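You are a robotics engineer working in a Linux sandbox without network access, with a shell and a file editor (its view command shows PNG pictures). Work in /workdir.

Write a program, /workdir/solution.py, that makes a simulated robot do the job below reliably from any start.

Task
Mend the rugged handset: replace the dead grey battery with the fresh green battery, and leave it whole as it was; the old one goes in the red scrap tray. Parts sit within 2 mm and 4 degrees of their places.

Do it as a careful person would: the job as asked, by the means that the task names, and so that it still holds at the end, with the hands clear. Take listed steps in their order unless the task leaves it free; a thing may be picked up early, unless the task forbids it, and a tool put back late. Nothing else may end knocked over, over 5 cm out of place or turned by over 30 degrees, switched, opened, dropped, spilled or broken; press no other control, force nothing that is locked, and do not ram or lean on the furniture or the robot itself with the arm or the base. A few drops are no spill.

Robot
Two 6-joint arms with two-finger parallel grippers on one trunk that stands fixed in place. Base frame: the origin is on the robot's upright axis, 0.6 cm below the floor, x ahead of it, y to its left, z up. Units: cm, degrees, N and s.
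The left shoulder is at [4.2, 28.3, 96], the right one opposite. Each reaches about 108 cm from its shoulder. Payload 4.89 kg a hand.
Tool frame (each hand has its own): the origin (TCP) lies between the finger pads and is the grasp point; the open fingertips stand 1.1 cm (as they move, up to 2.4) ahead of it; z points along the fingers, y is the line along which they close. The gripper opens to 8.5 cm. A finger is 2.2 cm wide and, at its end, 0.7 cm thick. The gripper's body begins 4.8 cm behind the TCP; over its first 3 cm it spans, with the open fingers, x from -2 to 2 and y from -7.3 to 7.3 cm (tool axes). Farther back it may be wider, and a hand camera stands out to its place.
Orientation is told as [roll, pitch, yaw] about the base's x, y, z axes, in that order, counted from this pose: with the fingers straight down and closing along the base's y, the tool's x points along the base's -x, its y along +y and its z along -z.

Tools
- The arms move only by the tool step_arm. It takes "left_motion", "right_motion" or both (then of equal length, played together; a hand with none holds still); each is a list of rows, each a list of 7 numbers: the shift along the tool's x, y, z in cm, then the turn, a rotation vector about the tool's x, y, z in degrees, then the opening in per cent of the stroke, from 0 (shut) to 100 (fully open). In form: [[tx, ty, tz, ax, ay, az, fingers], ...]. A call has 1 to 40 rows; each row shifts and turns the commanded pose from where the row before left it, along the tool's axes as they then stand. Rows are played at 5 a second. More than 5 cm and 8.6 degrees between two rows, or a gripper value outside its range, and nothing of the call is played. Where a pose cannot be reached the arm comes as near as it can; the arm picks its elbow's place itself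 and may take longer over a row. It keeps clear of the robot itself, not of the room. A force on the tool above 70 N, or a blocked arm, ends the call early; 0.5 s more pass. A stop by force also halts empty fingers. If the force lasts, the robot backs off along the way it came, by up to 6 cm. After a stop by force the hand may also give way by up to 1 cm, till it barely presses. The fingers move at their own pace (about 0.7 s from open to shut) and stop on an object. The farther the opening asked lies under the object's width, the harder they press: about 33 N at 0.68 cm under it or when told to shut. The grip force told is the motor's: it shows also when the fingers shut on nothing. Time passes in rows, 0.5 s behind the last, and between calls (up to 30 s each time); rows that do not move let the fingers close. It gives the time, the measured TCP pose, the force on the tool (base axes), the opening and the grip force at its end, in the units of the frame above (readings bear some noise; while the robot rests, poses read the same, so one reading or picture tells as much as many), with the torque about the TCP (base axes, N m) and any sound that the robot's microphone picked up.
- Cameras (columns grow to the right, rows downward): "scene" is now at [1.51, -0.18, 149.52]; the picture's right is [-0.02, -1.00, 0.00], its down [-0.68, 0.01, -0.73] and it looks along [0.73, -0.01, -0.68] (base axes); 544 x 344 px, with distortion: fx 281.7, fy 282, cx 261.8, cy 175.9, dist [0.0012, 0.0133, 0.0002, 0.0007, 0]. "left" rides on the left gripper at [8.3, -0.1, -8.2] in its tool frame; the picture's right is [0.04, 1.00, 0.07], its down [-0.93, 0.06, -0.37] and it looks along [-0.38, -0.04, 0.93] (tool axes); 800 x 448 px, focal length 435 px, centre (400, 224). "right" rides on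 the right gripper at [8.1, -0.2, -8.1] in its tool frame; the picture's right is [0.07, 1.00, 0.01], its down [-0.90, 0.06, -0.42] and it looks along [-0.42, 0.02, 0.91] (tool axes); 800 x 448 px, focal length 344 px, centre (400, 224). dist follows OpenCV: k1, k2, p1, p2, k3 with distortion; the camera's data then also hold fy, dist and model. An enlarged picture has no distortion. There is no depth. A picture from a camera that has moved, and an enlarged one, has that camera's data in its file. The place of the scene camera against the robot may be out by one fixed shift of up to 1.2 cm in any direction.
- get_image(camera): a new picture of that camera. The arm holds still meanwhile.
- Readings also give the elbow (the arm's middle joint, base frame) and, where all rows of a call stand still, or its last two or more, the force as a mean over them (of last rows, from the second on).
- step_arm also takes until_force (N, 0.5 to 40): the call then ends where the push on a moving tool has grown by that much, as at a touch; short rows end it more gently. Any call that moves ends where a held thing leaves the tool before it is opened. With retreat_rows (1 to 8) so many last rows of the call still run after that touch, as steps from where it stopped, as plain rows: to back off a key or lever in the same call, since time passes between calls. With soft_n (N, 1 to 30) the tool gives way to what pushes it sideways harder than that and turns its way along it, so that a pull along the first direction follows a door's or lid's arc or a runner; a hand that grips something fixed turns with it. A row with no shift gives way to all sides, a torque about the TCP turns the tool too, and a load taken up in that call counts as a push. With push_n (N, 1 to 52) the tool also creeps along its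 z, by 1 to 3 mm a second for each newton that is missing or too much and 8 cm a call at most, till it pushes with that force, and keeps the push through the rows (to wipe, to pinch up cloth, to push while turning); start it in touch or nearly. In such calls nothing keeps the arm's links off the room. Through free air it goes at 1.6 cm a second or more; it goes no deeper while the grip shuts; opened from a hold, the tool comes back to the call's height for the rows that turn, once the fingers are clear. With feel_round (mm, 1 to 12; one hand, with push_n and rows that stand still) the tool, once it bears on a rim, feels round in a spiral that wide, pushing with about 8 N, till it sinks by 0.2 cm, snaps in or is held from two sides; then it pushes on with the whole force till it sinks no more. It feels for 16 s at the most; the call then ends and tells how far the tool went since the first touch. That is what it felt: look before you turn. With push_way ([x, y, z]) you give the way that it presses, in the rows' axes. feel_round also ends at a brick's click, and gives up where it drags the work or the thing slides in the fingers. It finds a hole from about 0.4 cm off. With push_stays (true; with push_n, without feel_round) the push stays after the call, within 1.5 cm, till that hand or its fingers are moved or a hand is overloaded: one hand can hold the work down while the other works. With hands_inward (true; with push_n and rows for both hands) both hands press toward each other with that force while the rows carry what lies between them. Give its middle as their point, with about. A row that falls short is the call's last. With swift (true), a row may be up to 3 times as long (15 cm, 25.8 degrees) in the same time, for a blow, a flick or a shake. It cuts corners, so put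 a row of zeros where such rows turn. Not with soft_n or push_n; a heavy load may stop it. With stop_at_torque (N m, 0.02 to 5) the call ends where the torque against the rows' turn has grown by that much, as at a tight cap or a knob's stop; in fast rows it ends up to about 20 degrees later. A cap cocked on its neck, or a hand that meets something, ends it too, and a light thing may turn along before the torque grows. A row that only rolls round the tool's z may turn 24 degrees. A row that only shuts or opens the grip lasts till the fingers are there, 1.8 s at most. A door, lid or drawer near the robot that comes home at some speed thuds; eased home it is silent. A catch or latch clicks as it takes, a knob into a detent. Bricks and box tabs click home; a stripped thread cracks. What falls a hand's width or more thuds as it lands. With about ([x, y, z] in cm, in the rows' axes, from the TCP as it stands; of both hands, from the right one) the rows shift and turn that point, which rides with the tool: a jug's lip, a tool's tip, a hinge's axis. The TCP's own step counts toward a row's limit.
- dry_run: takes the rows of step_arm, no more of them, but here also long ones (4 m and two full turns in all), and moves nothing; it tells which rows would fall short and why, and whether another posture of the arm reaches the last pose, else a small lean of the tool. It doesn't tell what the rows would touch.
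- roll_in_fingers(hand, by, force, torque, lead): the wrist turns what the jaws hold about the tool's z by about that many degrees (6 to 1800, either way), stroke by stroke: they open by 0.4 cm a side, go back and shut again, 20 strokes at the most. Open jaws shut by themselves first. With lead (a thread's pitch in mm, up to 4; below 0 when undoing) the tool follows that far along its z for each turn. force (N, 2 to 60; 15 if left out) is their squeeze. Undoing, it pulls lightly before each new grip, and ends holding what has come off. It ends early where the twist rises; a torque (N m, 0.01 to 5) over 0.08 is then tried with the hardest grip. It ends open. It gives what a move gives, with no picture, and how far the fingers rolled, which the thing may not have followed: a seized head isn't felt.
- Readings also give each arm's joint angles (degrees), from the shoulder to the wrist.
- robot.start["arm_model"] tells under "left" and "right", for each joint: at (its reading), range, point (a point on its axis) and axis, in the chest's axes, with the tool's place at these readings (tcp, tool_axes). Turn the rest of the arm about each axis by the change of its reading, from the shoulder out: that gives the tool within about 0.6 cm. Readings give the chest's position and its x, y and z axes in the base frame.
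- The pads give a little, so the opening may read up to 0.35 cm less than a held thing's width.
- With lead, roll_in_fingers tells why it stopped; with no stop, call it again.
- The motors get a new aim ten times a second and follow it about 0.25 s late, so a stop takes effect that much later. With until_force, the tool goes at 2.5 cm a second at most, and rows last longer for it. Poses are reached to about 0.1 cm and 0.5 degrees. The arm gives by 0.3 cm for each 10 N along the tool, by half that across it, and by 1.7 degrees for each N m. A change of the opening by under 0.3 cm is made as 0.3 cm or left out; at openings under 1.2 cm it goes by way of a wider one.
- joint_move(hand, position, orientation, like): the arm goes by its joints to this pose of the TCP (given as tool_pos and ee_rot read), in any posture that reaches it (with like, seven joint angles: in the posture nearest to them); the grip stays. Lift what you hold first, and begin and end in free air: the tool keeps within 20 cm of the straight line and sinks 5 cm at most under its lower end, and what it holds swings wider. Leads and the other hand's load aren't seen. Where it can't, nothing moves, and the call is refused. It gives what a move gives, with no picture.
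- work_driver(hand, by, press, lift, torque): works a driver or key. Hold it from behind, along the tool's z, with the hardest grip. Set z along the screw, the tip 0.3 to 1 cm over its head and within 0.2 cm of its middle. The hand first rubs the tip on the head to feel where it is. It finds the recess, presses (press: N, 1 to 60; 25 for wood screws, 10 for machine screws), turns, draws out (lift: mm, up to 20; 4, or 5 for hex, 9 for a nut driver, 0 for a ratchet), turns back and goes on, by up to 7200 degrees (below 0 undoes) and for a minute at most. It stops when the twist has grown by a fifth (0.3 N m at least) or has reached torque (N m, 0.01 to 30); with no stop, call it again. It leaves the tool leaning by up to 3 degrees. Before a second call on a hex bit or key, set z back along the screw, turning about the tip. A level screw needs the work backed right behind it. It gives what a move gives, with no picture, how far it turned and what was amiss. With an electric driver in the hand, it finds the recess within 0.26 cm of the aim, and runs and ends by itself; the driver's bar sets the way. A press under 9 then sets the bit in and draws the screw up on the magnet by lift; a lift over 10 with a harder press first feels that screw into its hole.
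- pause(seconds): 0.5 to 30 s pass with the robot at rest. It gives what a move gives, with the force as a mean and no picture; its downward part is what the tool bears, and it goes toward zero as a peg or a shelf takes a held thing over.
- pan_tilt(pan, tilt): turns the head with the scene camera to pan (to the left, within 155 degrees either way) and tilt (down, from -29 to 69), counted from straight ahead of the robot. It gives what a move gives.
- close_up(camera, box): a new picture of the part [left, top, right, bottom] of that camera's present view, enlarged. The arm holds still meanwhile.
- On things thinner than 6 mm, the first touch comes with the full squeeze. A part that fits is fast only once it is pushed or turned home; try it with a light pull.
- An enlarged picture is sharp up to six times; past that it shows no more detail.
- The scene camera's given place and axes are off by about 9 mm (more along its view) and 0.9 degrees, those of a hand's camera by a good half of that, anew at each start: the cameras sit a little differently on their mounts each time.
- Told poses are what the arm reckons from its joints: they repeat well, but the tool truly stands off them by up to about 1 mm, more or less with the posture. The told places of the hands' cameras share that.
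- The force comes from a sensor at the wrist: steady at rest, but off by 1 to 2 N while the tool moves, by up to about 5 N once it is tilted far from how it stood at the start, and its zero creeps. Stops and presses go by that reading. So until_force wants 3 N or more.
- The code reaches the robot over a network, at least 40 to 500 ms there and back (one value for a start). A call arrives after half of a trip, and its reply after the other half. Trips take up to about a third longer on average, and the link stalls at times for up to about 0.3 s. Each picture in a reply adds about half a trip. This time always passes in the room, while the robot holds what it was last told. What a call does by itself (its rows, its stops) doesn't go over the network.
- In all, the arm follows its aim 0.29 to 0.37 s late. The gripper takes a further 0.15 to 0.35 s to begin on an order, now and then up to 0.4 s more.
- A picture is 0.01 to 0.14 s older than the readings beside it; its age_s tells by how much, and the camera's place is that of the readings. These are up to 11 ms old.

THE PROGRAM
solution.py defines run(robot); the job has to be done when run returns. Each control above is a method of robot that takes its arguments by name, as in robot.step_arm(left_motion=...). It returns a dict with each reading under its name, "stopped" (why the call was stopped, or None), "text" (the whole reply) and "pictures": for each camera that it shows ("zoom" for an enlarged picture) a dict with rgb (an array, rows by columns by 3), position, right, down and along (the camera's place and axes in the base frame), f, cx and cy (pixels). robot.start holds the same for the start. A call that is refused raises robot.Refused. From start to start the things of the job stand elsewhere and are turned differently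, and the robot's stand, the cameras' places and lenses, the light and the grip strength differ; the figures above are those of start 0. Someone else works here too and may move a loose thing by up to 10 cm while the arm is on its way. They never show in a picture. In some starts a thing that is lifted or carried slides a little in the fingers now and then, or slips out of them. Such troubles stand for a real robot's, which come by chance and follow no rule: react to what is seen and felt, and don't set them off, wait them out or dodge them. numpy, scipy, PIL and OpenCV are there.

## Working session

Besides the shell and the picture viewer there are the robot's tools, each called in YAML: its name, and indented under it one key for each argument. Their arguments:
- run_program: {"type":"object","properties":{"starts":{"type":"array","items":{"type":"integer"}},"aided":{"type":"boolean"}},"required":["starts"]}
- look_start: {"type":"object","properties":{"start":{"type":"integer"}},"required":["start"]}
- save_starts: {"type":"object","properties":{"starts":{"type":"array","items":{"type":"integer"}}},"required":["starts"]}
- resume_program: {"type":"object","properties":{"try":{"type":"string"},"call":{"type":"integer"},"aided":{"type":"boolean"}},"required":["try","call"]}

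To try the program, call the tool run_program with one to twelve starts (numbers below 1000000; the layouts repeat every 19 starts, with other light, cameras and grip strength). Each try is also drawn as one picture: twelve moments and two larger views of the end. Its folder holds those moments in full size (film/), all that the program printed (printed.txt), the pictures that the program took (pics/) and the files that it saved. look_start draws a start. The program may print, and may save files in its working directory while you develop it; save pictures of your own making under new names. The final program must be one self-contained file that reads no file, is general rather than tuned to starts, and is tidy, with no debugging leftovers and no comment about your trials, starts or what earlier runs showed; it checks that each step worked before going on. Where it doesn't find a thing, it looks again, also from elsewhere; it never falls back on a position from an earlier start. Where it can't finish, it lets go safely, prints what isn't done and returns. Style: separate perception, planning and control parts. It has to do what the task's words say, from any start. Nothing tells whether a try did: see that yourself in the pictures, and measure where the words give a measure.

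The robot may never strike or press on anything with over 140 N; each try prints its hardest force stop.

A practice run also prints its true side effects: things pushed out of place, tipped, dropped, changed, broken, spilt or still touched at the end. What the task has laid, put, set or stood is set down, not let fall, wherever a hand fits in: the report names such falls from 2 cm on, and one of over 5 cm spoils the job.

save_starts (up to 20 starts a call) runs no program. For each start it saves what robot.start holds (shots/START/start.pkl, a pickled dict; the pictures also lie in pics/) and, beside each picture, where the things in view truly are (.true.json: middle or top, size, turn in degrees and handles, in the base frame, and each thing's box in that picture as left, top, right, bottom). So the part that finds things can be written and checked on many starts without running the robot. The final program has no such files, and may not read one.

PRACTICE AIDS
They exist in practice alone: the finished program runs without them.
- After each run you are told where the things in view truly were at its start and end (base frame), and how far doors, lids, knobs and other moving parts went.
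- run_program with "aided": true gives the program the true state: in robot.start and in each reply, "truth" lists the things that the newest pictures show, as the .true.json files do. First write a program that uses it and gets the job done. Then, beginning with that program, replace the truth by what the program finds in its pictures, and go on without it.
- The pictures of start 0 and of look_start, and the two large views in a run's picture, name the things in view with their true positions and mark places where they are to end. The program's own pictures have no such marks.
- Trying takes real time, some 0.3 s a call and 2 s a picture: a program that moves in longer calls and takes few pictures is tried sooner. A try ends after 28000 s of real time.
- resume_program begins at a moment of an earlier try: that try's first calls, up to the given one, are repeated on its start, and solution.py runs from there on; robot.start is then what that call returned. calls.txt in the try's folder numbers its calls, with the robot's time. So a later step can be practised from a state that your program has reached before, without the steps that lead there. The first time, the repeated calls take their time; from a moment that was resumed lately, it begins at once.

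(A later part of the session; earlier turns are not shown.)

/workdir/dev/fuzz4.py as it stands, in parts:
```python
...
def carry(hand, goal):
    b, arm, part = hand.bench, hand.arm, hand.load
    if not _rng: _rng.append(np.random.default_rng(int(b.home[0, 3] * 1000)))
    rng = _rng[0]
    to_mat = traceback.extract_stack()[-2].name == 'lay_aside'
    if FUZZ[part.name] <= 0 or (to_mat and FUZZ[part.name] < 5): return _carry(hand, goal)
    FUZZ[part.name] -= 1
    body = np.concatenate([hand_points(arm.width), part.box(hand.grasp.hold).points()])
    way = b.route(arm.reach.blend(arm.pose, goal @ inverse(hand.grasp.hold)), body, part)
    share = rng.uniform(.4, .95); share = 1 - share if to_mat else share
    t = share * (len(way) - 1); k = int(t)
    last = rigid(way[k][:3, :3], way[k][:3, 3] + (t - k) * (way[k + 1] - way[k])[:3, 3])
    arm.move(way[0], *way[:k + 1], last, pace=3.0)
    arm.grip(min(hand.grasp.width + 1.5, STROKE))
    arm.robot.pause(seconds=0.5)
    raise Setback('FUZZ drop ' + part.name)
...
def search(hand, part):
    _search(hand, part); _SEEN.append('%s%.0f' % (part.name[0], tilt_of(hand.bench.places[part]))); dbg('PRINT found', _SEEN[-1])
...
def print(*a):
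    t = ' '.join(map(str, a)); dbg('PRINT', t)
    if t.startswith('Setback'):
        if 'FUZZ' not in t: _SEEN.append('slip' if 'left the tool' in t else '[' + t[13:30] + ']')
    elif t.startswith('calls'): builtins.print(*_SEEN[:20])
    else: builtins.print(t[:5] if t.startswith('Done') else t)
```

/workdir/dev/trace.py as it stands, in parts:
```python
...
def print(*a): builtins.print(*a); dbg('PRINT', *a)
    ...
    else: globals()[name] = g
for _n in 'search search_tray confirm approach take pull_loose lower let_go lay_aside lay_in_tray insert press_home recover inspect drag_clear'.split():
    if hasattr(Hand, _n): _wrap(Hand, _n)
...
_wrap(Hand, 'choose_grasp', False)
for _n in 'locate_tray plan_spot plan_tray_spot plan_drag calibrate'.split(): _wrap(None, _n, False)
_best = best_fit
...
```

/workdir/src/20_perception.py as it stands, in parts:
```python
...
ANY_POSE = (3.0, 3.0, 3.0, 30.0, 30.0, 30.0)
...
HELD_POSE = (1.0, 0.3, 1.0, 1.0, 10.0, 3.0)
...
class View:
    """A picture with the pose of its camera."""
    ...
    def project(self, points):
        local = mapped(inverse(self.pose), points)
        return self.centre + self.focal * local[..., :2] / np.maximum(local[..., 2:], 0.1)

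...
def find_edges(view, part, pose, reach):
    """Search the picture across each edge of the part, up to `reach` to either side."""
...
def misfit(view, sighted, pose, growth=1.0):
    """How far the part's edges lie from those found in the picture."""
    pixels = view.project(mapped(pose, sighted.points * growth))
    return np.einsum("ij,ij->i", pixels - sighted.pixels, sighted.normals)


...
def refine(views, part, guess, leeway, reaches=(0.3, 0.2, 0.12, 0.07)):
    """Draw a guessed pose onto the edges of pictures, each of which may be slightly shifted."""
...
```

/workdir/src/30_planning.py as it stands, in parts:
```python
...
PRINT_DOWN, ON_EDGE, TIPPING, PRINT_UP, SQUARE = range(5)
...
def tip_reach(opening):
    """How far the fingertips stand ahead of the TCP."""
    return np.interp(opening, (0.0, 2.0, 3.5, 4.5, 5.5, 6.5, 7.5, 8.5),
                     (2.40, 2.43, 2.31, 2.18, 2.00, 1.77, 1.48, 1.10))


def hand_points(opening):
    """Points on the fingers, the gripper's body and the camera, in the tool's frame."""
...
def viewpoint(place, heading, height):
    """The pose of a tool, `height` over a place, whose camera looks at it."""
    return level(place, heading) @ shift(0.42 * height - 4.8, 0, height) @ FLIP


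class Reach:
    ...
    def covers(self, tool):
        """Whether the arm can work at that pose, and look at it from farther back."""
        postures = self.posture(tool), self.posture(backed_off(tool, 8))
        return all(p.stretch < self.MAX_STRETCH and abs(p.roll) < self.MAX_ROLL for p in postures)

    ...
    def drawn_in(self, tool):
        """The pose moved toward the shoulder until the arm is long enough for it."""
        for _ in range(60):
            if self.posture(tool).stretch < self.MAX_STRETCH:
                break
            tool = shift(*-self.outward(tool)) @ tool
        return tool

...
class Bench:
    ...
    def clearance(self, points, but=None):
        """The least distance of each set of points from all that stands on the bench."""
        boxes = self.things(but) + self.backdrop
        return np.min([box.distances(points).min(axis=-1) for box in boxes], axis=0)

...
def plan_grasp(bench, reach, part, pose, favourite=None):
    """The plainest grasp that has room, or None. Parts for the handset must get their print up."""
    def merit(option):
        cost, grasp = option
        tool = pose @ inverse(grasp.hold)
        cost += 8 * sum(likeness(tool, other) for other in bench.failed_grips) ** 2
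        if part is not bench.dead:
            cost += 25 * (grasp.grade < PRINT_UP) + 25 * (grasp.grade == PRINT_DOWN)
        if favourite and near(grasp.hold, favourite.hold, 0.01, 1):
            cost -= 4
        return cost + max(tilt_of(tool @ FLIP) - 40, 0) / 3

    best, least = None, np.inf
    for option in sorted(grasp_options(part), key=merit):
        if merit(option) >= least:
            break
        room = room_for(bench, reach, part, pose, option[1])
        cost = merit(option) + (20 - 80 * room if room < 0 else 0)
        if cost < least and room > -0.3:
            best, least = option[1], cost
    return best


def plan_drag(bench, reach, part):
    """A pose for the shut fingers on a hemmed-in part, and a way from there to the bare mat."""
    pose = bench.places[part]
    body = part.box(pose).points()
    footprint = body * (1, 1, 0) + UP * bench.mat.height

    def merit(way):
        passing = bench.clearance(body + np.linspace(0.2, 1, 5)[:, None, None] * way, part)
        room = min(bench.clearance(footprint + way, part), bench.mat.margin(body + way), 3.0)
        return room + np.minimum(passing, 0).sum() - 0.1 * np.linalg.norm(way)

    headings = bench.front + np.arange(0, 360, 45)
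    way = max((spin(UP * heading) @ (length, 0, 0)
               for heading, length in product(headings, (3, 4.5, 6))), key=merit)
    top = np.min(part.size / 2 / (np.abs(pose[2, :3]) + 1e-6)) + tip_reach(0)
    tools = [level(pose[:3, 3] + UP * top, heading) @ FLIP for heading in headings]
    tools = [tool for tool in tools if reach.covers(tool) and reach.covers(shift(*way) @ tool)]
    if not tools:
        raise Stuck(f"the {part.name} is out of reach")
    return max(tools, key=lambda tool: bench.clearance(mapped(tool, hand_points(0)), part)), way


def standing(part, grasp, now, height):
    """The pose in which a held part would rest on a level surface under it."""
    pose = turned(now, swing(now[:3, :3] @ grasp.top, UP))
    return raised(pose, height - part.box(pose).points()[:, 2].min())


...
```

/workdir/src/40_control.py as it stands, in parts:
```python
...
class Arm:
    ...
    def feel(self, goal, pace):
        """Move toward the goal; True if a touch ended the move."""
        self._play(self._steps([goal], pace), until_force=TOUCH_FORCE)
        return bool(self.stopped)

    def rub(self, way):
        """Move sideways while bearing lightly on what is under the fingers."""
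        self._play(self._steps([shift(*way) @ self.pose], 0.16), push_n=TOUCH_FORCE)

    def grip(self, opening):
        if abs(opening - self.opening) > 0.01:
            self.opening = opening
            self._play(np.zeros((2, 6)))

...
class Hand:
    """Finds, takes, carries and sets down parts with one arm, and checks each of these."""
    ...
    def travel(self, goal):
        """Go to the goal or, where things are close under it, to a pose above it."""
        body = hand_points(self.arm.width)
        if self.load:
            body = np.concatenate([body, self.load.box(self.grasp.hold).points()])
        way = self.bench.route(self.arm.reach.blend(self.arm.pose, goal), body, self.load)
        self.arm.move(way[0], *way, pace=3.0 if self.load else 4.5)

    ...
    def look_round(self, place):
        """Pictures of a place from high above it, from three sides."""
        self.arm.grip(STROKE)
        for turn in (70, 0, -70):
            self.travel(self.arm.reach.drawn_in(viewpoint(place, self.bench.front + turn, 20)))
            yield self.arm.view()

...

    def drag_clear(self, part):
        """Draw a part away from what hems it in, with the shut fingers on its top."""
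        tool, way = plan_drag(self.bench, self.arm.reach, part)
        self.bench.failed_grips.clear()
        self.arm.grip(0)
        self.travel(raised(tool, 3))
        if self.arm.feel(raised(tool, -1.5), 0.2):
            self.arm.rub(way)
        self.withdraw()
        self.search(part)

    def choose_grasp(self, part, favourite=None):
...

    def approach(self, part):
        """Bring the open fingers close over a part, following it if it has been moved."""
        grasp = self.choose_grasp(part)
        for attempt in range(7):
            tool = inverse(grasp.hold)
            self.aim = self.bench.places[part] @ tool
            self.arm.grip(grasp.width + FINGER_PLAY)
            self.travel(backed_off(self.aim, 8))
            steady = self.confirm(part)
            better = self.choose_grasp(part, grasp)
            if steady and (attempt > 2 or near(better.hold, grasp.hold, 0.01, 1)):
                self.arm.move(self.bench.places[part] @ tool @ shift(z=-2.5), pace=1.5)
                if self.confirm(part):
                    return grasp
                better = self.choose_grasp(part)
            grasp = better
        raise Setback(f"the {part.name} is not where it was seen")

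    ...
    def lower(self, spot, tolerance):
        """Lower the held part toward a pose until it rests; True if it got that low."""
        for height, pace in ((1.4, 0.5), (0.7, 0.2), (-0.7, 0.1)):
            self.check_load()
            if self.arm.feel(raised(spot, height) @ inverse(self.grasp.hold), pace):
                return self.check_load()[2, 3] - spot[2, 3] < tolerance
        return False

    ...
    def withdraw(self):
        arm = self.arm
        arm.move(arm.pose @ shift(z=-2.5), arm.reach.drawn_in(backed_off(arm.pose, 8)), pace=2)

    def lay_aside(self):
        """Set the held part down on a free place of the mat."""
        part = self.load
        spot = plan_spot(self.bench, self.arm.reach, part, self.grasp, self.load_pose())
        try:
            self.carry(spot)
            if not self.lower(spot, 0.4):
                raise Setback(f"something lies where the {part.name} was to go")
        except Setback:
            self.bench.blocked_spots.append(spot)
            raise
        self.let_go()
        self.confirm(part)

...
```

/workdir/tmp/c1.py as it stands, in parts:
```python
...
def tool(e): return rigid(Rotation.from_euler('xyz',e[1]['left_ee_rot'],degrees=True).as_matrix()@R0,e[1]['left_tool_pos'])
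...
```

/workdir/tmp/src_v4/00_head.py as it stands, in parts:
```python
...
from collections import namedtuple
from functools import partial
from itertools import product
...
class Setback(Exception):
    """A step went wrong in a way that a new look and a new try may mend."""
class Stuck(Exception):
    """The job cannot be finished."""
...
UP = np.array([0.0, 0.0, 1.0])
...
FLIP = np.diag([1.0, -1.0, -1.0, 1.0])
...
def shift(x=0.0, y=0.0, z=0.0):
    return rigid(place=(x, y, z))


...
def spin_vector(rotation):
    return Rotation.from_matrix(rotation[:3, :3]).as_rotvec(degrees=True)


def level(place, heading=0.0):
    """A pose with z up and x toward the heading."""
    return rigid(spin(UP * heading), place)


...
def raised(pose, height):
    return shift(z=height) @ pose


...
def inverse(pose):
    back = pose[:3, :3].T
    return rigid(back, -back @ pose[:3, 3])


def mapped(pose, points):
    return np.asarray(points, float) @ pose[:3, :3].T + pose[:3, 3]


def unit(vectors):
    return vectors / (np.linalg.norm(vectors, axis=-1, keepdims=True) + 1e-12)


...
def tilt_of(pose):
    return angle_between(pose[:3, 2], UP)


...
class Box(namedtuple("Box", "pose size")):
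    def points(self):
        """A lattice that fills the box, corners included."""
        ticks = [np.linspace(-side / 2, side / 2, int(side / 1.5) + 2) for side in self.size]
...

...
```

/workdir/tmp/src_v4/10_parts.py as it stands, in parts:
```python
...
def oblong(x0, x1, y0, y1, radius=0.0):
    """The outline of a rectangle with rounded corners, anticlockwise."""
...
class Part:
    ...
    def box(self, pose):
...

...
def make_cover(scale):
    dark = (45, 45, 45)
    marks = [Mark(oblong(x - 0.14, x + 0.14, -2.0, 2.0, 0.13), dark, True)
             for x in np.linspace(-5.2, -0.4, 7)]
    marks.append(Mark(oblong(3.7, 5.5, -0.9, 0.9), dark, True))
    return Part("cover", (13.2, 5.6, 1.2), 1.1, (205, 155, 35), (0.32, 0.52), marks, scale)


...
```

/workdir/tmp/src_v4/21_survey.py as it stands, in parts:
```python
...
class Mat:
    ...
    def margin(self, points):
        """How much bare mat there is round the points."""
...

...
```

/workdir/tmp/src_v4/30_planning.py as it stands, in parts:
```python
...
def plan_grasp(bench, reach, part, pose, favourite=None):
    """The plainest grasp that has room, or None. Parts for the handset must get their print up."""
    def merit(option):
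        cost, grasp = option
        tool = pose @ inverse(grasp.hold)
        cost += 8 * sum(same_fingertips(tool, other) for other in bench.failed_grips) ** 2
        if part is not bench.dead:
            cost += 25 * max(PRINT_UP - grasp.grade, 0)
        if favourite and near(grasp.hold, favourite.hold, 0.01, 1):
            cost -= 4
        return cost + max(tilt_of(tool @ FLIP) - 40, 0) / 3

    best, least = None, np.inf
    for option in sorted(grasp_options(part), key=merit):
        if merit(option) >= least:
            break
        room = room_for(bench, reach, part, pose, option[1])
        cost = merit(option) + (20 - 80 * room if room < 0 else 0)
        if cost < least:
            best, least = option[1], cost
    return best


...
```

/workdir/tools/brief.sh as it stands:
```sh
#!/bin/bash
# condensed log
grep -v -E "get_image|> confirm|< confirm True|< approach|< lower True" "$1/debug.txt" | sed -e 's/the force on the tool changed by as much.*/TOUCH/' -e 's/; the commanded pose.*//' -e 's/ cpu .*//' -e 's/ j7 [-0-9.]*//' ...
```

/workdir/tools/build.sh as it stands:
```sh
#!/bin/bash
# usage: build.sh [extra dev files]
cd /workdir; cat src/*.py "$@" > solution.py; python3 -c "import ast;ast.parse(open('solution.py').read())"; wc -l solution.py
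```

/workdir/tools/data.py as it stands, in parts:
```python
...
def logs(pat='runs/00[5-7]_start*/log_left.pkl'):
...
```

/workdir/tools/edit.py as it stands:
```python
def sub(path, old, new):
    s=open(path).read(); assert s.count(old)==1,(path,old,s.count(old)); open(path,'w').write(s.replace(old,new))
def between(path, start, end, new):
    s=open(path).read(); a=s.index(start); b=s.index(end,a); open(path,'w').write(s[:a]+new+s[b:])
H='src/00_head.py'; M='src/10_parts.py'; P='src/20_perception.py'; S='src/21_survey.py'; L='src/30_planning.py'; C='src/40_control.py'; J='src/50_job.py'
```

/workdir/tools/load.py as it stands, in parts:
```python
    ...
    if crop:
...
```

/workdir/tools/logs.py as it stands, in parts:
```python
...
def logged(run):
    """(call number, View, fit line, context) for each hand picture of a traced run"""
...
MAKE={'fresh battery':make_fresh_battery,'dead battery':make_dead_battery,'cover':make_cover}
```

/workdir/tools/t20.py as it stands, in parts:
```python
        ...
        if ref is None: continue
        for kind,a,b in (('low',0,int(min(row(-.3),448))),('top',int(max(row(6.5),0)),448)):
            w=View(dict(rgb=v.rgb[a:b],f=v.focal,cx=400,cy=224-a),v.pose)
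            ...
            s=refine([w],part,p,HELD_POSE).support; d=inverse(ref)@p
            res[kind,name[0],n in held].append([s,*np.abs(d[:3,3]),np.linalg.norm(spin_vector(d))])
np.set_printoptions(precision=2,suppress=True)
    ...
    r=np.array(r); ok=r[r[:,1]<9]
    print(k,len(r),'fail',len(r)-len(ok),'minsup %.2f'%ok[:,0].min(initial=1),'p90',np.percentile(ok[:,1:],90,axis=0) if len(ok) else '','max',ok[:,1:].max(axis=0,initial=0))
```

```bash
cd /workdir && cat > tools/t21.py <<'E'
exec(open('/workdir/tools/logs.py').read())
import collections
res=collections.defaultdict(list)
for run in sorted(glob.glob('/workdir/runs/02[456]_*'))[::3]:
    for n,v,fit,ctx,name,scale in logged(run):
        if fit is None or fit[1]>2 or ctx in('search','survey') or name!='cover': continue
        part=MAKE[name](scale); p=refine([v],part,fit[0],ANY_POSE).pose
        s=find_edges(v,part,p,.15); e=misfit(v,s,p); q=s.points/scale; eye=mapped(inverse(p),v.pose[:3,3])
        top=q[:,2]>.59
        for key,m,o in (('win front',top&(abs(q[:,0]-5.5)<.01),(1,0)),('win rear',top&(abs(q[:,0]-3.7)<.01),(-1,0)),('win left',top&(q[:,0]>3)&(abs(q[:,1]-.9)<.01),(0,1)),('win right',top&(q[:,0]>3)&(abs(q[:,1]+.9)<.01),(0,-1)),
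                 ('end',q[:,0]>6.55,(1,0)),('left',q[:,1]>2.78,(0,1)),('right',q[:,1]<-2.78,(0,-1))):
            m=m&(s.weight>0)
            if m.sum()>2:
                d=eye-s.points[m].mean(0); res[key].append((d[:2]@o/d[2],np.median(e[m])))
for k,r in res.items():
    r=np.array(r); r=r[np.argsort(r[:,0])]
    print(k,' '.join('%.2f:%.3f'%tuple(np.median(c,axis=0)) for c in np.array_split(r,6)))
E
python3 tools/t21.py
```

```text
win front 0.04:0.013 0.07:0.013 0.19:0.005 0.24:0.006 0.28:0.011 0.32:0.007
win rear -0.53:0.009 -0.49:0.007 -0.45:0.008 -0.39:0.014 -0.17:0.035 -0.13:0.037
win left -0.19:0.057 -0.10:0.033 -0.08:0.029 -0.07:0.028 -0.05:0.022 -0.03:0.022
win right -0.16:0.015 -0.12:0.021 -0.10:0.019 -0.07:0.023 -0.04:0.026 -0.01:0.021
end -0.02:0.003 0.02:-0.002 0.07:-0.031 0.11:-0.029 0.13:-0.039 0.18:-0.040
left -0.41:0.001 -0.32:0.002 -0.29:0.004 -0.27:0.003 -0.19:-0.006 -0.14:-0.001
right -0.38:0.001 -0.34:0.002 -0.29:-0.001 -0.25:-0.003 -0.19:-0.002 -0.14:-0.008
```

```bash
cd /workdir && cat > tools/t22.py <<'E'
exec(open('/workdir/tools/logs.py').read())
for run,calls in (('028_start63',(155,)),('024_start304',range(30,38)),('025_start317',range(30,38))):
  for n,v,fit,ctx,name,scale in logged('/workdir/runs/'+run):
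    if n in calls and ctx=='lower':
        part=MAKE[name](scale); g=v.tool@shift(z=1.47)@FLIP if fit is None else refine([v],part,fit[0],ANY_POSE).pose
        b=int(min(v.project(mapped(v.tool,(-.3,0,.85)))[1],448)) if fit else 448
        w=View(dict(rgb=v.rgb[:b],f=v.focal,cx=400,cy=224),v.pose)
        f=refine([w],part,g,HELD_POSE); d=inverse(g)@f.pose; print(run,n,'%.2f'%f.support,d[:3,3],spin_vector(d))
        s=find_edges(w,part,g,.2); e=misfit(w,s,g); q=s.points/scale
        for k,m in (('L',q[:,1]>2.7),('R',q[:,1]<-2.7),('end',q[:,0]>6.4),('win',(abs(q[:,1])<1)&(q[:,0]<6))):
            print(' ',k,' '.join('%d'%round(100*x) if ww else '-' for x,ww in zip(e[m],s.weight[m])))
        break
E
python3 tools/t22.py
```

```text
028_start63 155 0.70 [ 0.06 -0.05 -0.1 ] [-0.09  0.07  0.1 ]
  L 2 12 13 13 12 12 12 12 12 12 12 12 12 -1 -3 16
  R 1 2 1 -1 -2 -3 -3 -2 -2 -3 -2 -2 -2 -2 -2 -2 -11
  end -15 6 5 17 -14 -14 -14 -14 -14 -14 -13 -13 -13
  win 14 14 10 15 14 10 9 14 14 14 14 14 14 14 -4 -4 -4 -4 -3 -4 -4 -13 -12 -13 -12 -12 -12 -12
024_start304 33 0.66 [-0. -0. -0.] [-0.01  0.01  0.01]
  L -7 -1 0 1 0 0 0 1 1 0 1 0 0 1 7 6 6 6 3
  R 5 8 6 4 4 1 0 0 0 -1 0 1 1 0 0 0 0 0 -5
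  end -4 -8 -7 -3 -1 -1 -2 -1 -1 -1 -1 0 -1
  win 1 0 0 0 1 0 0 0 1 0 0 1 1 1 0 1 1 3 5 5 3 3 4 4 1 1 0 0 0 1 0 3 3 3 3 3 3 3 3 3 4 4 4 3 4
025_start317 33 0.66 [ 0.04 -0.01 -0.14] [-0.06 -2.22  0.17]
  L -7 0 0 1 1 0 0 0 0 0 -1 0 1 1 6 7 6
  R 2 9 6 0 0 -1 1 0 -1 0 -1 -1 -1 -1 0 -1 -8
  end -6 -10 -8 -6 -3 -4 -4 -4 -4 -4 -4 -3 -4
  win 4 6 5 5 6 6 5 2 2 1 1 1 2 2 2 2 2 3 3 2 2 3 2 3 3 2 3 3
```

```bash
cd /workdir && python3 - <<'E'
exec(open('tools/edit.py').read())
sub(M,"oblong(3.7, 5.5, -0.9, 0.9)","oblong(3.72, 5.49, -0.88, 0.88)")
s=open('tools/t20.py').read()
s=s.replace("if fit is None or","if name!='cover' or n not in held or fit is None or").replace("*np.abs(d[:3,3]),np.linalg.norm(spin_vector(d))","*d[:3,3],spin_vector(d)[1]").replace("np.percentile(ok[:,1:],90,axis=0) if len(ok) else '','max',ok[:,1:].max(axis=0,initial=0)","np.percentile(ok,[0,10,50,90,100],axis=0)").replace(",('top',int(max(row(6.5),0)),448))",",)")
open('tools/t23.py','w').write(s)
E
python3 tools/t23.py; python3 tools/t22.py | grep start
```

```text
('low', 'c', True) 166 fail 0 minsup 0.75 p90 [[ 0.75 -0.   -0.01 -0.11 -1.66]
 [ 0.8   0.   -0.   -0.05 -0.9 ]
 [ 0.85  0.01  0.   -0.04 -0.62]
 [ 0.87  0.03  0.01 -0.   -0.18]
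 [ 0.91  0.03  0.02  0.01 -0.05]]
028_start63 155 0.79 [ 0.07 -0.06 -0.1 ] [-0.02 -0.02  0.03]
024_start304 33 0.83 [ 0.  0. -0.] [-0.   -0.21 -0.  ]
025_start317 33 0.80 [ 0.03 -0.   -0.07] [-0.   -1.3   0.01]
```

```bash
cd /workdir && python3 - <<'E'
exec(open('tools/edit.py').read())
between(L,"def plan_drag(","def standing(",'''def plan_push(bench, reach, part):
    """Where the shut fingers start and end to push a hemmed-in part toward the bare mat."""
    pose, hand = bench.places[part], hand_points(0)
    body = part.box(pose).points()
    footprint = body * (1, 1, 0) + UP * bench.mat.height
    shares = np.linspace(0, 1, 8)[:, None, None]
    pushes = []
    for axis, length, height, turn in product(
            (*pose[:3, :2].T, *-pose[:3, :2].T), (3, 7, 12, 17), (0.4, 1.5), (90, -90)):
        way = unit(axis * (1, 1, 0))
        behind = ((body - pose[:3, 3]) @ way).min() - 2.5
        place = footprint.mean(axis=0) + behind * way + (height + tip_reach(0)) * UP
        start = level(place, np.degrees(np.arctan2(way[1], way[0])) + turn) @ FLIP
        stroke = (length + 1.7) * way
        end = shift(*stroke) @ start
        if (reach.covers(start) and reach.covers(end)
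                and bench.clearance(mapped(start, hand) + shares * stroke, part).min() > 0):
            rubbing = np.minimum(bench.clearance(body + shares * length * way, part), 0).sum()
            final = footprint + length * way
            room = min(bench.clearance(final, part), 3) + min(bench.mat.margin(final), 3)
            pushes.append((room + rubbing - length / 10 - height, start, end))
    return max(pushes, key=lambda push: push[0])[1:] if pushes else None


''')
between(C,"    def rub(","    def grip(","")
between(C,"    def drag_clear(","    def approach(",'''    def push_clear(self, part, start, end):
        """Push a part out of a tight place with the shut fingers."""
        self.bench.failed_grips.clear()
        self.arm.grip(0)
        self.travel(raised(start, 7))
        if not self.arm.feel(start, 0.4):
            self.arm.feel(end, 0.5)
        self.withdraw()
        self.search(part)

    def choose_grasp(self, part, favourite=None):
        bench, reach = self.bench, self.arm.reach
        grasp = plan_grasp(bench, reach, part, bench.places[part], favourite)
        push = (grasp is None or len(bench.failed_grips) >= 2) and plan_push(bench, reach, part)
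        if push:
            self.push_clear(part, *push)
            raise Setback(f"the {part.name} had to be pushed clear")
        if grasp is None:
            raise Stuck(f"the {part.name} is out of reach")
        return grasp

''')
sub(L,"        if cost < least and room > -0.3:\n","        if cost < least:\n")
sub(C,"""        self.withdraw()
        if lost:
            self.search(lost)""","""        with suppress(Setback):
            self.withdraw()
        if lost:
            self.search(lost)""")
sub(H,"from functools","from contextlib import suppress\nfrom functools")
sub(C,"self.lower(spot, 0.4)","self.lower(spot, 1.2 if self.grasp.grade == TIPPING else 0.4)")
sub(C,"""            self.travel(self.arm.reach.drawn_in(viewpoint(place, self.bench.front + turn, 20)))
""","""            with suppress(Setback):
                self.travel(self.arm.reach.drawn_in(viewpoint(place, self.bench.front + turn, 20)))
""")
E
sed -i "s/drag_clear/push_clear/; s/plan_drag/plan_push/" dev/trace.py; sed -i "s/t\[13:30\]/t[13:33]/" dev/fuzz4.py; tools/build.sh dev/trace.py dev/fuzz4.py
```

```text
1750 solution.py
```

run_program:
  starts: [60,61,63,64]
  aided: true

```text
start 60: the program ran to its end; ended at 715 s after 293 calls; force stops 0; side effects: none; picture: runs/029_start60/film.png
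truly, at the start (base frame, cm): fresh green battery middle [89.5, 9.2, 74.2], turned 26.0 degrees; yellow battery cover middle [73.1, -0.2, 77.7], turned -148.0 degrees; cell tray top [56.0, -9.5, 74.1], turned -162.0 degrees; leaflet middle [88.0, -24.5, 87.2], turned -151.0 degrees; red scrap tray middle [56.0, -9.5, 75.0], turned -162.0 degrees; blue plug middle [103.9, 19.1, 74.4], turned 174.0 degrees; blue lead middle [104.5, 31.0, 74.1]
truly, at the end (base frame, cm): fresh green battery middle [74.2, 0.4, 77.6], turned -148.0 degrees; yellow battery cover middle [74.3, 5.0, 76.4], turned -152.0 degrees; dead grey battery middle [56.0, -9.3, 74.6], turned -162.0 degrees; cell tray top [56.0, -9.5, 74.1], turned -162.0 degrees
Stopped: too many setbacks. Not done: take the cover off; put the dead battery in the scrap tray; lay the fresh battery in the handset; put the cover back on.
c0 [fingers did not get ] c14 c50 [fingers did not get ] [fingers did not get ] c50 [cover had to be push] [fingers did not get ] [fingers did not get ] c50 [cover had to be push] [fingers did not get ] [fingers did not get ] c50 [cover had to be push] [fingers did not get ] [fingers did not get ] c50 [cover had to be push]

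start 61: the program ran to its end; ended at 740 s after 302 calls; force stops 0; side effects: none; picture: runs/029_start61/film.png
truly, at the start (base frame, cm): fresh green battery middle [51.6, -1.1, 75.1], turned 29.0 degrees; yellow battery cover middle [42.4, 5.1, 78.4], turned -89.0 degrees; cell tray top [40.4, -16.4, 75.0], turned -94.0 degrees; leaflet middle [70.6, 10.6, 88.5], turned -95.0 degrees; blue plug middle [52.5, 37.4, 75.3], turned -122.0 degrees; blue lead middle [37.4, 39.3, 74.9]; blue plug middle [43.7, 44.7, 75.3], turned -89.0 degrees; red scrap tray middle [40.4, -16.4, 75.9], turned -94.0 degrees; white plug middle [48.3, 52.4, 75.2], turned -89.0 degrees; white plug middle [48.3, 57.2, 75.2], turned -89.0 degrees
truly, at the end (base frame, cm): fresh green battery middle [42.5, 6.3, 78.3], turned -89.0 degrees; yellow battery cover middle [38.4, 10.8, 77.0], turned -111.0 degrees; dead grey battery middle [40.4, -16.4, 75.5], turned -93.0 degrees; cell tray top [40.4, -16.4, 75.0], turned -94.0 degrees
Stopped: too many setbacks. Not done: take the cover off; put the dead battery in the scrap tray; lay the fresh battery in the handset; put the cover back on.
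c180 c0 c24 c30 c42 [arm fell short of it] [fingers did not get ] c42 [cover had to be push] [arm fell short of it] [arm fell short of it] c42 [cover had to be push] [arm fell short of it] [fingers did not get ] c42 [cover had to be push] [arm fell short of it] [arm fell short of it] c42

start 63: the program ran to its end; ended at 578 s after 268 calls; force stops 0; side effects: none; picture: runs/029_start63/film.png
truly, at the start (base frame, cm): fresh green battery middle [67.9, 17.8, 73.6], turned 15.0 degrees; yellow battery cover middle [64.2, 1.5, 77.0], turned -84.0 degrees; cell tray top [66.1, -17.3, 73.5], turned -70.0 degrees; red scrap tray middle [66.1, -17.3, 74.4], turned -70.0 degrees; blue lead middle [55.9, 40.3, 73.5]; blue plug middle [64.2, 37.7, 73.8], turned -148.0 degrees; white lead middle [51.5, 45.2, 73.4]; blue plug middle [68.7, 40.5, 73.8], turned -101.0 degrees; white plug middle [63.1, 47.0, 73.6], turned -99.0 degrees; leaflet middle [86.5, 9.1, 85.5], turned -75.0 degrees
truly, at the end (base frame, cm): fresh green battery middle [64.1, 2.7, 76.9], turned -84.0 degrees; yellow battery cover middle [55.7, 5.8, 73.8], turned -82.0 degrees; dead grey battery middle [66.2, -17.3, 74.0], turned -70.0 degrees; cell tray top [66.1, -17.3, 73.5], turned -70.0 degrees
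Stopped: too many setbacks. Not done: put the cover back on.
c0 [fingers did not get ] [fingers did not get ] c0 [cover had to be push] [fingers did not get ] [fingers did not get ] c0 [cover had to be push] [fingers did not get ] [fingers did not get ] c0 [cover had to be push] [fingers did not get ] [fingers did not get ] c0 [cover had to be push] [fingers did not get ] [fingers did not get ] c0

start 64: the program ran to its end; ended at 716 s after 345 calls; force stops 0; side effects: none; picture: runs/029_start64/film.png
truly, at the start (base frame, cm): fresh green battery middle [36.0, -17.3, 75.2], turned 87.0 degrees; yellow battery cover middle [44.5, -7.2, 78.5], turned -89.0 degrees; cell tray top [40.8, -26.6, 75.1], turned -79.0 degrees; leaflet middle [68.5, -4.3, 87.5], turned -77.0 degrees; red scrap tray middle [40.8, -26.6, 76.0], turned -79.0 degrees; blue plug middle [54.2, 26.9, 75.4], turned -123.0 degrees; blue plug middle [54.5, 31.5, 75.4], turned -106.0 degrees; blue lead middle [42.5, 31.9, 74.9]
truly, at the end (base frame, cm): fresh green battery middle [44.6, -6.0, 78.4], turned -89.0 degrees; yellow battery cover middle [40.7, 1.1, 77.0], turned -99.0 degrees; dead grey battery middle [40.9, -26.7, 75.6], turned -79.0 degrees; cell tray top [40.8, -26.6, 75.1], turned -79.0 degrees
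Stopped: too many setbacks. Not done: take the cover off; put the dead battery in the scrap tray; lay the fresh battery in the handset; put the cover back on.
c180 c0 c21 c16 c49 [fingers did not get ] [fingers did not get ] c42 [cover had to be push] [fingers did not get ] [fingers did not get ] c0 [cover had to be push] c46 [fingers did not get ] [fingers did not get ] c41 [cover had to be push] [fingers did not get ] [fingers did not get ]
```

```bash
cd /workdir && for r in 60 61 64; do tools/brief.sh runs/029_start$r | grep -m1 -A9 "> push_clear" | grep -E "push_clear|feel|TRUE" | cut -c1-135; done; echo; tools/brief.sh runs/029_start63 | grep -m1 -B9 "did not get down" | cut -c1-135;  grep -E "calibrate|touch_top|plan_spot" runs/029_start63/debug.txt | head -4 | cut -c1-150; grep -E "calibrate" runs/028_start63/debug.txt | cut -c1-150
```

```text
> push_clear cover <[64.7  -0.29 77.64] h120.5 t180.0> <[68.75  2.09 77.64] h120.5 t180.0>
   #198 437.3 l 18 feel [64.68, -0.3, 77.7] [-0.3, 0.1, -59.4] F [-0.1, -1.1, 0.1] w 0.0
   #199 440.4 l 10 feel [68.82, 2.0, 77.71] [0.0, -0.2, -59.9] F [-0.5, -0.4, 0.2] w 0.0
          TRUE yellow battery cover [75.8, 6.2, 76.4] -150.0 50
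> push_clear cover <[35.39  2.29 78.51] h160.0 t180.0> <[37.    6.7  78.51] h160.0 t180.0>
   #232 533.8 l 18 feel [35.37, 2.26, 78.47] [-0.3, 0.0, -20.2] F [-0.7, 1.1, 0.2] w 0.0
   #233 536.9 l 10 feel [36.99, 6.69, 78.58] [0.0, -0.1, -19.9] F [-1.3, 0.3, -0.2] w 0.0
          TRUE yellow battery cover [39.6, 14.0, 77.0] -109.0 42
> push_clear cover <[ 40.78 -17.05  78.63] h-177.4 t180.0> <[ 40.57 -12.35  78.63] h-177.4 t180.0>
   #241 464.5 l 18 feel [40.8, -17.08, 78.65] [0.1, 0.1, 2.6] F [-0.3, 0.4, 0.1] w 0.0
   #242 467.4 l 10 feel [40.58, -12.39, 78.6] [-0.1, -0.4, 2.5] F [0.2, -0.3, -0.4] w 0.0
          TRUE yellow battery cover [39.8, -4.4, 77.0] -89.0 42
          TRUE yellow battery cover [39.9, -4.4, 77.0] -89.0 42

   #85 167.6 l 2  [63.9, 3.99, 86.75] [0.0, -1.1, 96.6] F [0.0, -0.2, -0.5] w 6.65
   #86 169.8 l 6  [56.15, 2.28, 84.68] [0.1, 0.0, 96.6] F [0.2, -0.3, 0.0] w 6.65
  fit <[56.24  0.73 73.73] h-83.2 t0.1> support 0.96 of 1
  < choose_grasp Grasp(<[0.   0.   1.89] h0.0 t180.0> w5.64 3)
   #88 172.5 l 6  [56.15, 0.65, 78.11] [0.2, -0.1, 96.6] F [0.0, -0.2, -0.6] w 6.65
  fit <[56.25  0.74 73.7 ] h-83.3 t0.1> support 0.97 of 1
> take cover Grasp(<[0.   0.   1.89] h0.0 t180.0> w5.64 3)
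   #90 174.5 l 3 feel [56.28, 0.74, 77.04] [-0.3, 0.1, 97.1] F [-0.3, -0.1, -0.1] w 6.65
   #91 177.4 l 16 feel [56.31, 0.72, 76.07] [-0.3, 0.0, 97.1] F [-1.3, 0.1, 1.4] w 6.65 stopped in row 11 (left hand): TOUCH
PRINT Setback: the fingers did not get down beside the cover
  < calibrate (<[-0.02 -0.19 -0.08] h0.1 t0.6>, <[64.2   1.52 78.32] h-83.5 t0.0>, 1.007) cpu 0.0
> touch_top cover <[64.2   1.52 78.32] h-83.5 t0.0> 2.100
  < touch_top 77.590 cpu 0.0
  < plan_spot <[53.22  0.77 73.76] h-83.5 t0.0> cpu 0.0
  < calibrate (<[-0.01 -0.17 -0.08] h0.1 t0.6>, <[64.2   1.52 78.4 ] h-83.5 t0.0>, 1.004) cpu 0.0
```

```bash
cd /workdir && python3 - <<'E'
exec(open('tools/edit.py').read())
between(L,"def plan_push(","def standing(",'''def plan_push(bench, reach, part):
    """Where the shut fingers start and end to push a hemmed-in part onto the bare mat, or None."""
    pose, hand = bench.places[part], hand_points(0)
    body = part.box(pose).points()
    footprint = body * (1, 1, 0) + UP * bench.mat.height
    middle, shares = footprint.mean(axis=0), np.linspace(0, 1, 8)[:, None, None]
    ways = unit(np.r_[pose[:3, :2].T, -pose[:3, :2].T] * (1, 1, 0))
    pushes = []
    for way, length, height, turn in product(ways, range(3, 21, 3), (0.4, 1.5), (90, -90)):
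        behind = ((footprint - middle) @ way).min() - 2.5
        start = level(middle + behind * way + (height + tip_reach(0)) * UP,
                      np.degrees(np.arctan2(way[1], way[0])) + turn) @ FLIP
        stroke = (length + 1.7) * way
        end = shift(*stroke) @ start
        if (reach.covers(start) and reach.covers(end)
                and bench.mat.margin([middle + length * way]) > 1
                and bench.clearance(mapped(start, hand) + shares * stroke, part).min() > 0):
            rubbing = np.minimum(bench.clearance(body + shares * length * way, part), 0).sum()
            room = np.minimum(bench.clearance(footprint[:, None] + length * way, part), 2).mean()
            pushes.append((5 * room + rubbing - length / 10 - height, start, end))
    return max(pushes, key=lambda push: push[0])[1:] if pushes else None


''')
E
tools/build.sh dev/trace.py dev/fuzz4.py
```

```text
1749 solution.py
```

run_program:
  starts: [60,61,63,64]
  aided: true

```text
start 60: the program ran to its end; ended at 771 s after 334 calls; force stops 0; side effects: none; picture: runs/030_start60/film.png
truly, at the start (base frame, cm): fresh green battery middle [89.5, 9.2, 74.2], turned 26.0 degrees; yellow battery cover middle [73.1, -0.2, 77.7], turned -148.0 degrees; cell tray top [56.0, -9.5, 74.1], turned -162.0 degrees; leaflet middle [88.0, -24.5, 87.2], turned -151.0 degrees; red scrap tray middle [56.0, -9.5, 75.0], turned -162.0 degrees; blue plug middle [103.9, 19.1, 74.4], turned 174.0 degrees; blue lead middle [104.5, 31.0, 74.1]
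truly, at the end (base frame, cm): fresh green battery middle [74.2, 0.4, 77.6], turned -148.0 degrees; yellow battery cover middle [73.1, -0.2, 77.7], turned -148.0 degrees; dead grey battery middle [56.0, -9.3, 74.6], turned -162.0 degrees; cell tray top [56.0, -9.5, 74.1], turned -162.0 degrees
Done:
c180 c0 c39 c180 c0 c46 c180 c0

start 61: the program ran to its end; ended at 750 s after 334 calls; force stops 0; side effects: none; picture: runs/030_start61/film.png
truly, at the start (base frame, cm): fresh green battery middle [51.6, -1.1, 75.1], turned 29.0 degrees; yellow battery cover middle [42.4, 5.1, 78.4], turned -89.0 degrees; cell tray top [40.4, -16.4, 75.0], turned -94.0 degrees; leaflet middle [70.6, 10.6, 88.5], turned -95.0 degrees; blue plug middle [52.5, 37.4, 75.3], turned -122.0 degrees; blue lead middle [37.4, 39.3, 74.9]; blue plug middle [43.7, 44.7, 75.3], turned -89.0 degrees; red scrap tray middle [40.4, -16.4, 75.9], turned -94.0 degrees; white plug middle [48.3, 52.4, 75.2], turned -89.0 degrees; white plug middle [48.3, 57.2, 75.2], turned -89.0 degrees
truly, at the end (base frame, cm): fresh green battery middle [42.5, 6.3, 78.3], turned -89.0 degrees; yellow battery cover middle [42.4, 5.1, 78.4], turned -89.0 degrees; dead grey battery middle [40.5, -16.4, 75.5], turned -93.0 degrees; cell tray top [40.4, -16.4, 75.0], turned -94.0 degrees
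Done:
c180 c0 c26 c180 c0 c33 [fingers did not get ] c33

start 63: the program ran to its end; ended at 670 s after 336 calls; force stops 0; side effects: none; picture: runs/030_start63/film.png
truly, at the start (base frame, cm): fresh green battery middle [67.9, 17.8, 73.6], turned 15.0 degrees; yellow battery cover middle [64.2, 1.5, 77.0], turned -84.0 degrees; cell tray top [66.1, -17.3, 73.5], turned -70.0 degrees; red scrap tray middle [66.1, -17.3, 74.4], turned -70.0 degrees; blue lead middle [55.9, 40.3, 73.5]; blue plug middle [64.2, 37.7, 73.8], turned -148.0 degrees; white lead middle [51.5, 45.2, 73.4]; blue plug middle [68.7, 40.5, 73.8], turned -101.0 degrees; white plug middle [63.1, 47.0, 73.6], turned -99.0 degrees; leaflet middle [86.5, 9.1, 85.5], turned -75.0 degrees
truly, at the end (base frame, cm): fresh green battery middle [64.1, 2.7, 76.9], turned -84.0 degrees; yellow battery cover middle [64.2, 1.5, 77.0], turned -84.0 degrees; dead grey battery middle [66.1, -17.2, 74.0], turned -70.0 degrees; cell tray top [66.1, -17.3, 73.5], turned -70.0 degrees
Done:
c180 c0 c19 c41 [fingers did not get ] c180 c0 c22

start 64: the program ran to its end; ended at 642 s after 338 calls; force stops 0; side effects: none; picture: runs/030_start64/film.png
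truly, at the start (base frame, cm): fresh green battery middle [36.0, -17.3, 75.2], turned 87.0 degrees; yellow battery cover middle [44.5, -7.2, 78.5], turned -89.0 degrees; cell tray top [40.8, -26.6, 75.1], turned -79.0 degrees; leaflet middle [68.5, -4.3, 87.5], turned -77.0 degrees; red scrap tray middle [40.8, -26.6, 76.0], turned -79.0 degrees; blue plug middle [54.2, 26.9, 75.4], turned -123.0 degrees; blue plug middle [54.5, 31.5, 75.4], turned -106.0 degrees; blue lead middle [42.5, 31.9, 74.9]
truly, at the end (base frame, cm): fresh green battery middle [44.5, -6.0, 78.4], turned -89.0 degrees; yellow battery cover middle [44.5, -7.2, 78.5], turned -89.0 degrees; dead grey battery middle [40.7, -26.7, 75.6], turned -79.0 degrees; cell tray top [40.8, -26.6, 75.1], turned -79.0 degrees
Done:
c172 c0 c24 c180 c0 c41 c180 c0
```

```bash
cd /workdir && cp dev/fuzz4.py dev/fuzz5.py && cat >> dev/fuzz5.py <<'E'
_search2 = Hand.search
def search2(hand, part):
    _search2(hand, part)
    if 12 < tilt_of(hand.bench.places[part]) < 175: hand.bench.failed_grips += [np.eye(4)] * 2
Hand.search = search2
E
sed -i 's/rng.uniform(.4, .95)/rng.uniform(.55, .85)/' dev/fuzz5.py; tools/build.sh dev/trace.py dev/fuzz5.py
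```

```text
1754 solution.py
```

run_program:
  starts: [60,62,65,66]
  aided: true

```text
start 60: the program ran to its end; ended at 902 s after 375 calls; force stops 0; side effects: none; picture: runs/031_start60/film.png
truly, at the start (base frame, cm): fresh green battery middle [89.5, 9.2, 74.2], turned 26.0 degrees; yellow battery cover middle [73.1, -0.2, 77.7], turned -148.0 degrees; cell tray top [56.0, -9.5, 74.1], turned -162.0 degrees; leaflet middle [88.0, -24.5, 87.2], turned -151.0 degrees; red scrap tray middle [56.0, -9.5, 75.0], turned -162.0 degrees; blue plug middle [103.9, 19.1, 74.4], turned 174.0 degrees; blue lead middle [104.5, 31.0, 74.1]
truly, at the end (base frame, cm): fresh green battery middle [74.2, 0.4, 77.6], turned -148.0 degrees; yellow battery cover middle [73.1, -0.2, 77.7], turned -148.0 degrees; dead grey battery middle [56.1, -9.3, 74.6], turned -162.0 degrees; cell tray top [56.0, -9.5, 74.1], turned -162.0 degrees
Done:
c180 c174 c180 [cover had to be push] c0 c26 c173 c180 [cover had to be push] c0 c37 c180 c0

start 62: the program ran to its end; ended at 655 s after 323 calls; force stops 0; side effects: none; picture: runs/031_start62/film.png
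truly, at the start (base frame, cm): fresh green battery middle [63.5, 18.7, 74.8], turned 125.0 degrees; yellow battery cover middle [64.8, 1.8, 78.3], turned -104.0 degrees; cell tray top [56.5, -17.8, 74.7], turned -93.0 degrees; blue plug middle [75.5, 36.0, 74.9], turned -98.0 degrees; blue lead middle [70.6, 43.5, 74.6]; red scrap tray middle [56.5, -17.8, 75.5], turned -93.0 degrees; white lead middle [69.9, 51.0, 74.5]; white plug middle [80.0, 44.8, 74.8], turned -80.0 degrees; blue plug middle [84.8, 39.4, 74.9], turned -83.0 degrees; white plug middle [78.1, 50.0, 74.8], turned -156.0 degrees
truly, at the end (base frame, cm): fresh green battery middle [65.1, 3.0, 78.2], turned -104.0 degrees; yellow battery cover middle [61.8, 6.5, 77.0], turned -108.0 degrees; dead grey battery middle [56.5, -17.9, 75.2], turned -93.0 degrees; cell tray top [56.5, -17.8, 74.7], turned -93.0 degrees
Stopped: too many setbacks. Not done: take the cover off; put the dead battery in the scrap tray; lay the fresh battery in the handset; put the cover back on.
c180 c0 c26 c36 c37 [cover had to be push] c38 [cover had to be push] c5 [cover had to be push] c50 [fingers did not get ] [fingers did not get ] [fingers did not get ] [fingers did not get ] [fingers did not get ] [fingers did not get ] [fingers did not get ] [fingers did not get ] [fingers did not get ]

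start 65: the program ran to its end; ended at 646 s after 350 calls; force stops 0; side effects: none; picture: runs/031_start65/film.png
truly, at the start (base frame, cm): fresh green battery middle [33.1, 14.3, 75.3], turned -74.0 degrees; yellow battery cover middle [49.3, 7.4, 78.6], turned -80.0 degrees; cell tray top [49.9, -14.4, 75.2], turned -91.0 degrees; red scrap tray middle [49.9, -14.4, 76.1], turned -91.0 degrees; leaflet middle [71.0, 7.5, 87.2], turned -97.0 degrees; blue plug middle [54.1, 44.2, 75.5], turned -51.0 degrees; blue plug middle [46.6, 48.6, 75.5], turned -133.0 degrees; blue lead middle [40.4, 41.9, 75.0]; white plug middle [45.3, 57.6, 75.3], turned -85.0 degrees; white plug middle [41.4, 59.5, 75.3], turned -62.0 degrees; white lead middle [34.6, 52.9, 75.0]
truly, at the end (base frame, cm): fresh green battery middle [49.2, 8.6, 78.4], turned -80.0 degrees; yellow battery cover middle [49.3, 7.4, 78.6], turned -80.0 degrees; dead grey battery middle [49.9, -14.3, 75.7], turned -91.0 degrees; cell tray top [49.9, -14.4, 75.2], turned -91.0 degrees
Done:
c180 c0 c28 c41 c0 [cover had to be push] c42 c37 [cover had to be push] c36 [cover had to be push] c13 [cover had to be push] c0 [cover had to be push] c33

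start 66: the program ran to its end; ended at 569 s after 284 calls; force stops 0; side effects: none; picture: runs/031_start66/film.png
truly, at the start (base frame, cm): fresh green battery middle [46.0, 15.9, 75.4], turned 161.0 degrees; yellow battery cover middle [56.2, -10.3, 78.7], turned -97.0 degrees; cell tray top [53.6, -29.3, 75.3], turned -78.0 degrees; blue plug middle [66.7, 24.5, 75.6], turned -97.0 degrees; blue plug middle [66.1, 26.0, 75.6], turned -98.0 degrees; blue lead middle [54.5, 23.5, 75.2]; red scrap tray middle [53.6, -29.3, 76.2], turned -78.0 degrees; white lead middle [61.9, 34.1, 75.2]; white plug middle [72.5, 34.7, 75.5], turned -64.0 degrees; leaflet middle [76.8, -7.9, 88.1], turned -90.0 degrees; white plug middle [70.7, 40.7, 75.5], turned -30.0 degrees
truly, at the end (base frame, cm): fresh green battery middle [56.3, -9.1, 78.5], turned -97.0 degrees; yellow battery cover middle [52.3, -4.7, 77.2], turned -122.0 degrees; dead grey battery middle [52.7, -28.8, 75.8], turned -56.0 degrees; cell tray top [53.6, -29.3, 75.3], turned -78.0 degrees
Stopped: too many setbacks. Not done: take the cover off; put the dead battery in the scrap tray; lay the fresh battery in the handset; put the cover back on.
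c180 slip d0 slip f0 f0 c0 c30 c41 [fingers did not get ] [fingers did not get ] [fingers did not get ] [fingers did not get ] [fingers did not get ] [fingers did not get ] [fingers did not get ] [fingers did not get ] [fingers did not get ] [fingers did not get ] [fingers did not get ]
```

```bash
cd /workdir && for r in 62 65; do tools/brief.sh runs/031_start$r | grep -A9 "> push_clear" | grep -E "push_clear|feel|TRUE" | sed -e 's/yellow battery cover//; s/ t180.0//g; s/\] \[.*\] F/] F/' | cut -c1-100 | head -12; echo; done
```

```text
> push_clear cover <[56.31 -8.11 78.22] h163.7> <[61.83 10.8  78.22] h163.7>
   #178 349.3 l 21 feel [56.38, -8.15, 78.27] F [0.1, -0.2, 0.1] w 0.0
   #179 351.4 l 40 feel [57.03, -6.01, 78.23] F [-1.3, -1.5, 0.2] w 0.0 stopped in row 7 (left hand)
          TRUE  [59.2, 2.0, 76.6] -106.0 36
          TRUE  [59.2, 1.9, 76.6] -105.0 37
> push_clear cover <[56.84 -7.37 78.22] h165.4> <[61.82 11.69 78.22] h165.4>
   #191 384.2 l 23 feel [56.9, -7.38, 78.17] F [0.9, 0.4, -0.3] w 0.0
   #192 385.9 l 40 feel [57.22, -6.14, 78.25] F [-1.7, -2.1, -0.3] w 0.0 stopped in row 5 (left hand
          TRUE  [59.2, 1.9, 76.6] -103.0 38
> push_clear cover <[57.1  -7.39 78.22] h167.0> <[61.53 11.81 78.22] h167.0>
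   #204 419.0 l 23 feel [57.14, -7.41, 78.05] F [-0.2, 0.7, 0.0] w 0.0
   #205 427.9 l 40 feel [61.52, 11.71, 78.38] F [-0.2, -0.3, 0.5] w 0.0

> push_clear cover <[46.44 -1.97 78.75] h-170.6> <[43.23 17.47 78.75] h-170.6>
   #182 306.1 r 20 feel [46.47, -1.9, 78.66] F [-0.1, 0.2, 0.4] w 0.0
   #183 314.7 r 40 feel [43.23, 17.44, 78.68] F [0.0, 0.1, 0.3] w 0.0
          TRUE  [44.0, 23.3, 75.5] -92.0 1
> push_clear cover <[46.5  22.14 78.75] h-14.9> <[41.45  3.1  78.75] h-14.9>
   #217 386.7 r 19 feel [46.45, 22.26, 78.69] F [-0.4, 0.2, -0.1] w 0.0
   #218 389.5 r 40 feel [45.29, 17.85, 78.66] F [-0.1, -0.6, 0.2] w 0.0 stopped in row 11 (right han
          TRUE  [43.5, 10.0, 77.2] -103.0 38
> push_clear cover <[41.42  1.24 78.75] h166.9> <[43.85 11.66 78.75] h166.9>
   #230 420.5 r 23 feel [41.42, 1.3, 78.63] F [-0.7, 0.2, 0.9] w 0.0
   #231 425.6 r 22 feel [43.75, 11.56, 78.92] F [-0.7, -1.0, 0.0] w 0.0
          TRUE  [46.3, 19.0, 76.9] -114.0 36
```

```bash
cd /workdir && python3 - <<'E'
exec(open('tools/edit.py').read())
sub(L,"""    middle, shares = footprint.mean(axis=0), np.linspace(0, 1, 8)[:, None, None]
    ways = unit(np.r_[pose[:3, :2].T, -pose[:3, :2].T] * (1, 1, 0))
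    pushes = []
    for way, length, height, turn in product(ways, range(3, 21, 3), (0.4, 1.5), (90, -90)):
""","""    downhill = pose[:3, 2] * np.sign(pose[2, 2]) * (1, 1, 0)
    middle, shares = footprint.mean(axis=0) + 0.7 * downhill, np.linspace(0, 1, 8)[:, None, None]
    ways = [unit(sign * frame[:3, axis] * (1, 1, 0))
            for frame, axis, sign in product((pose, bench.home), (0, 1), (1, -1))]
    pushes = []
    for way, length, height, turn in product(ways, range(3, 21, 3), (0.4, 1.5), (90, -90)):
""")
E
tools/build.sh dev/trace.py dev/fuzz5.py
```

```text
1756 solution.py
```

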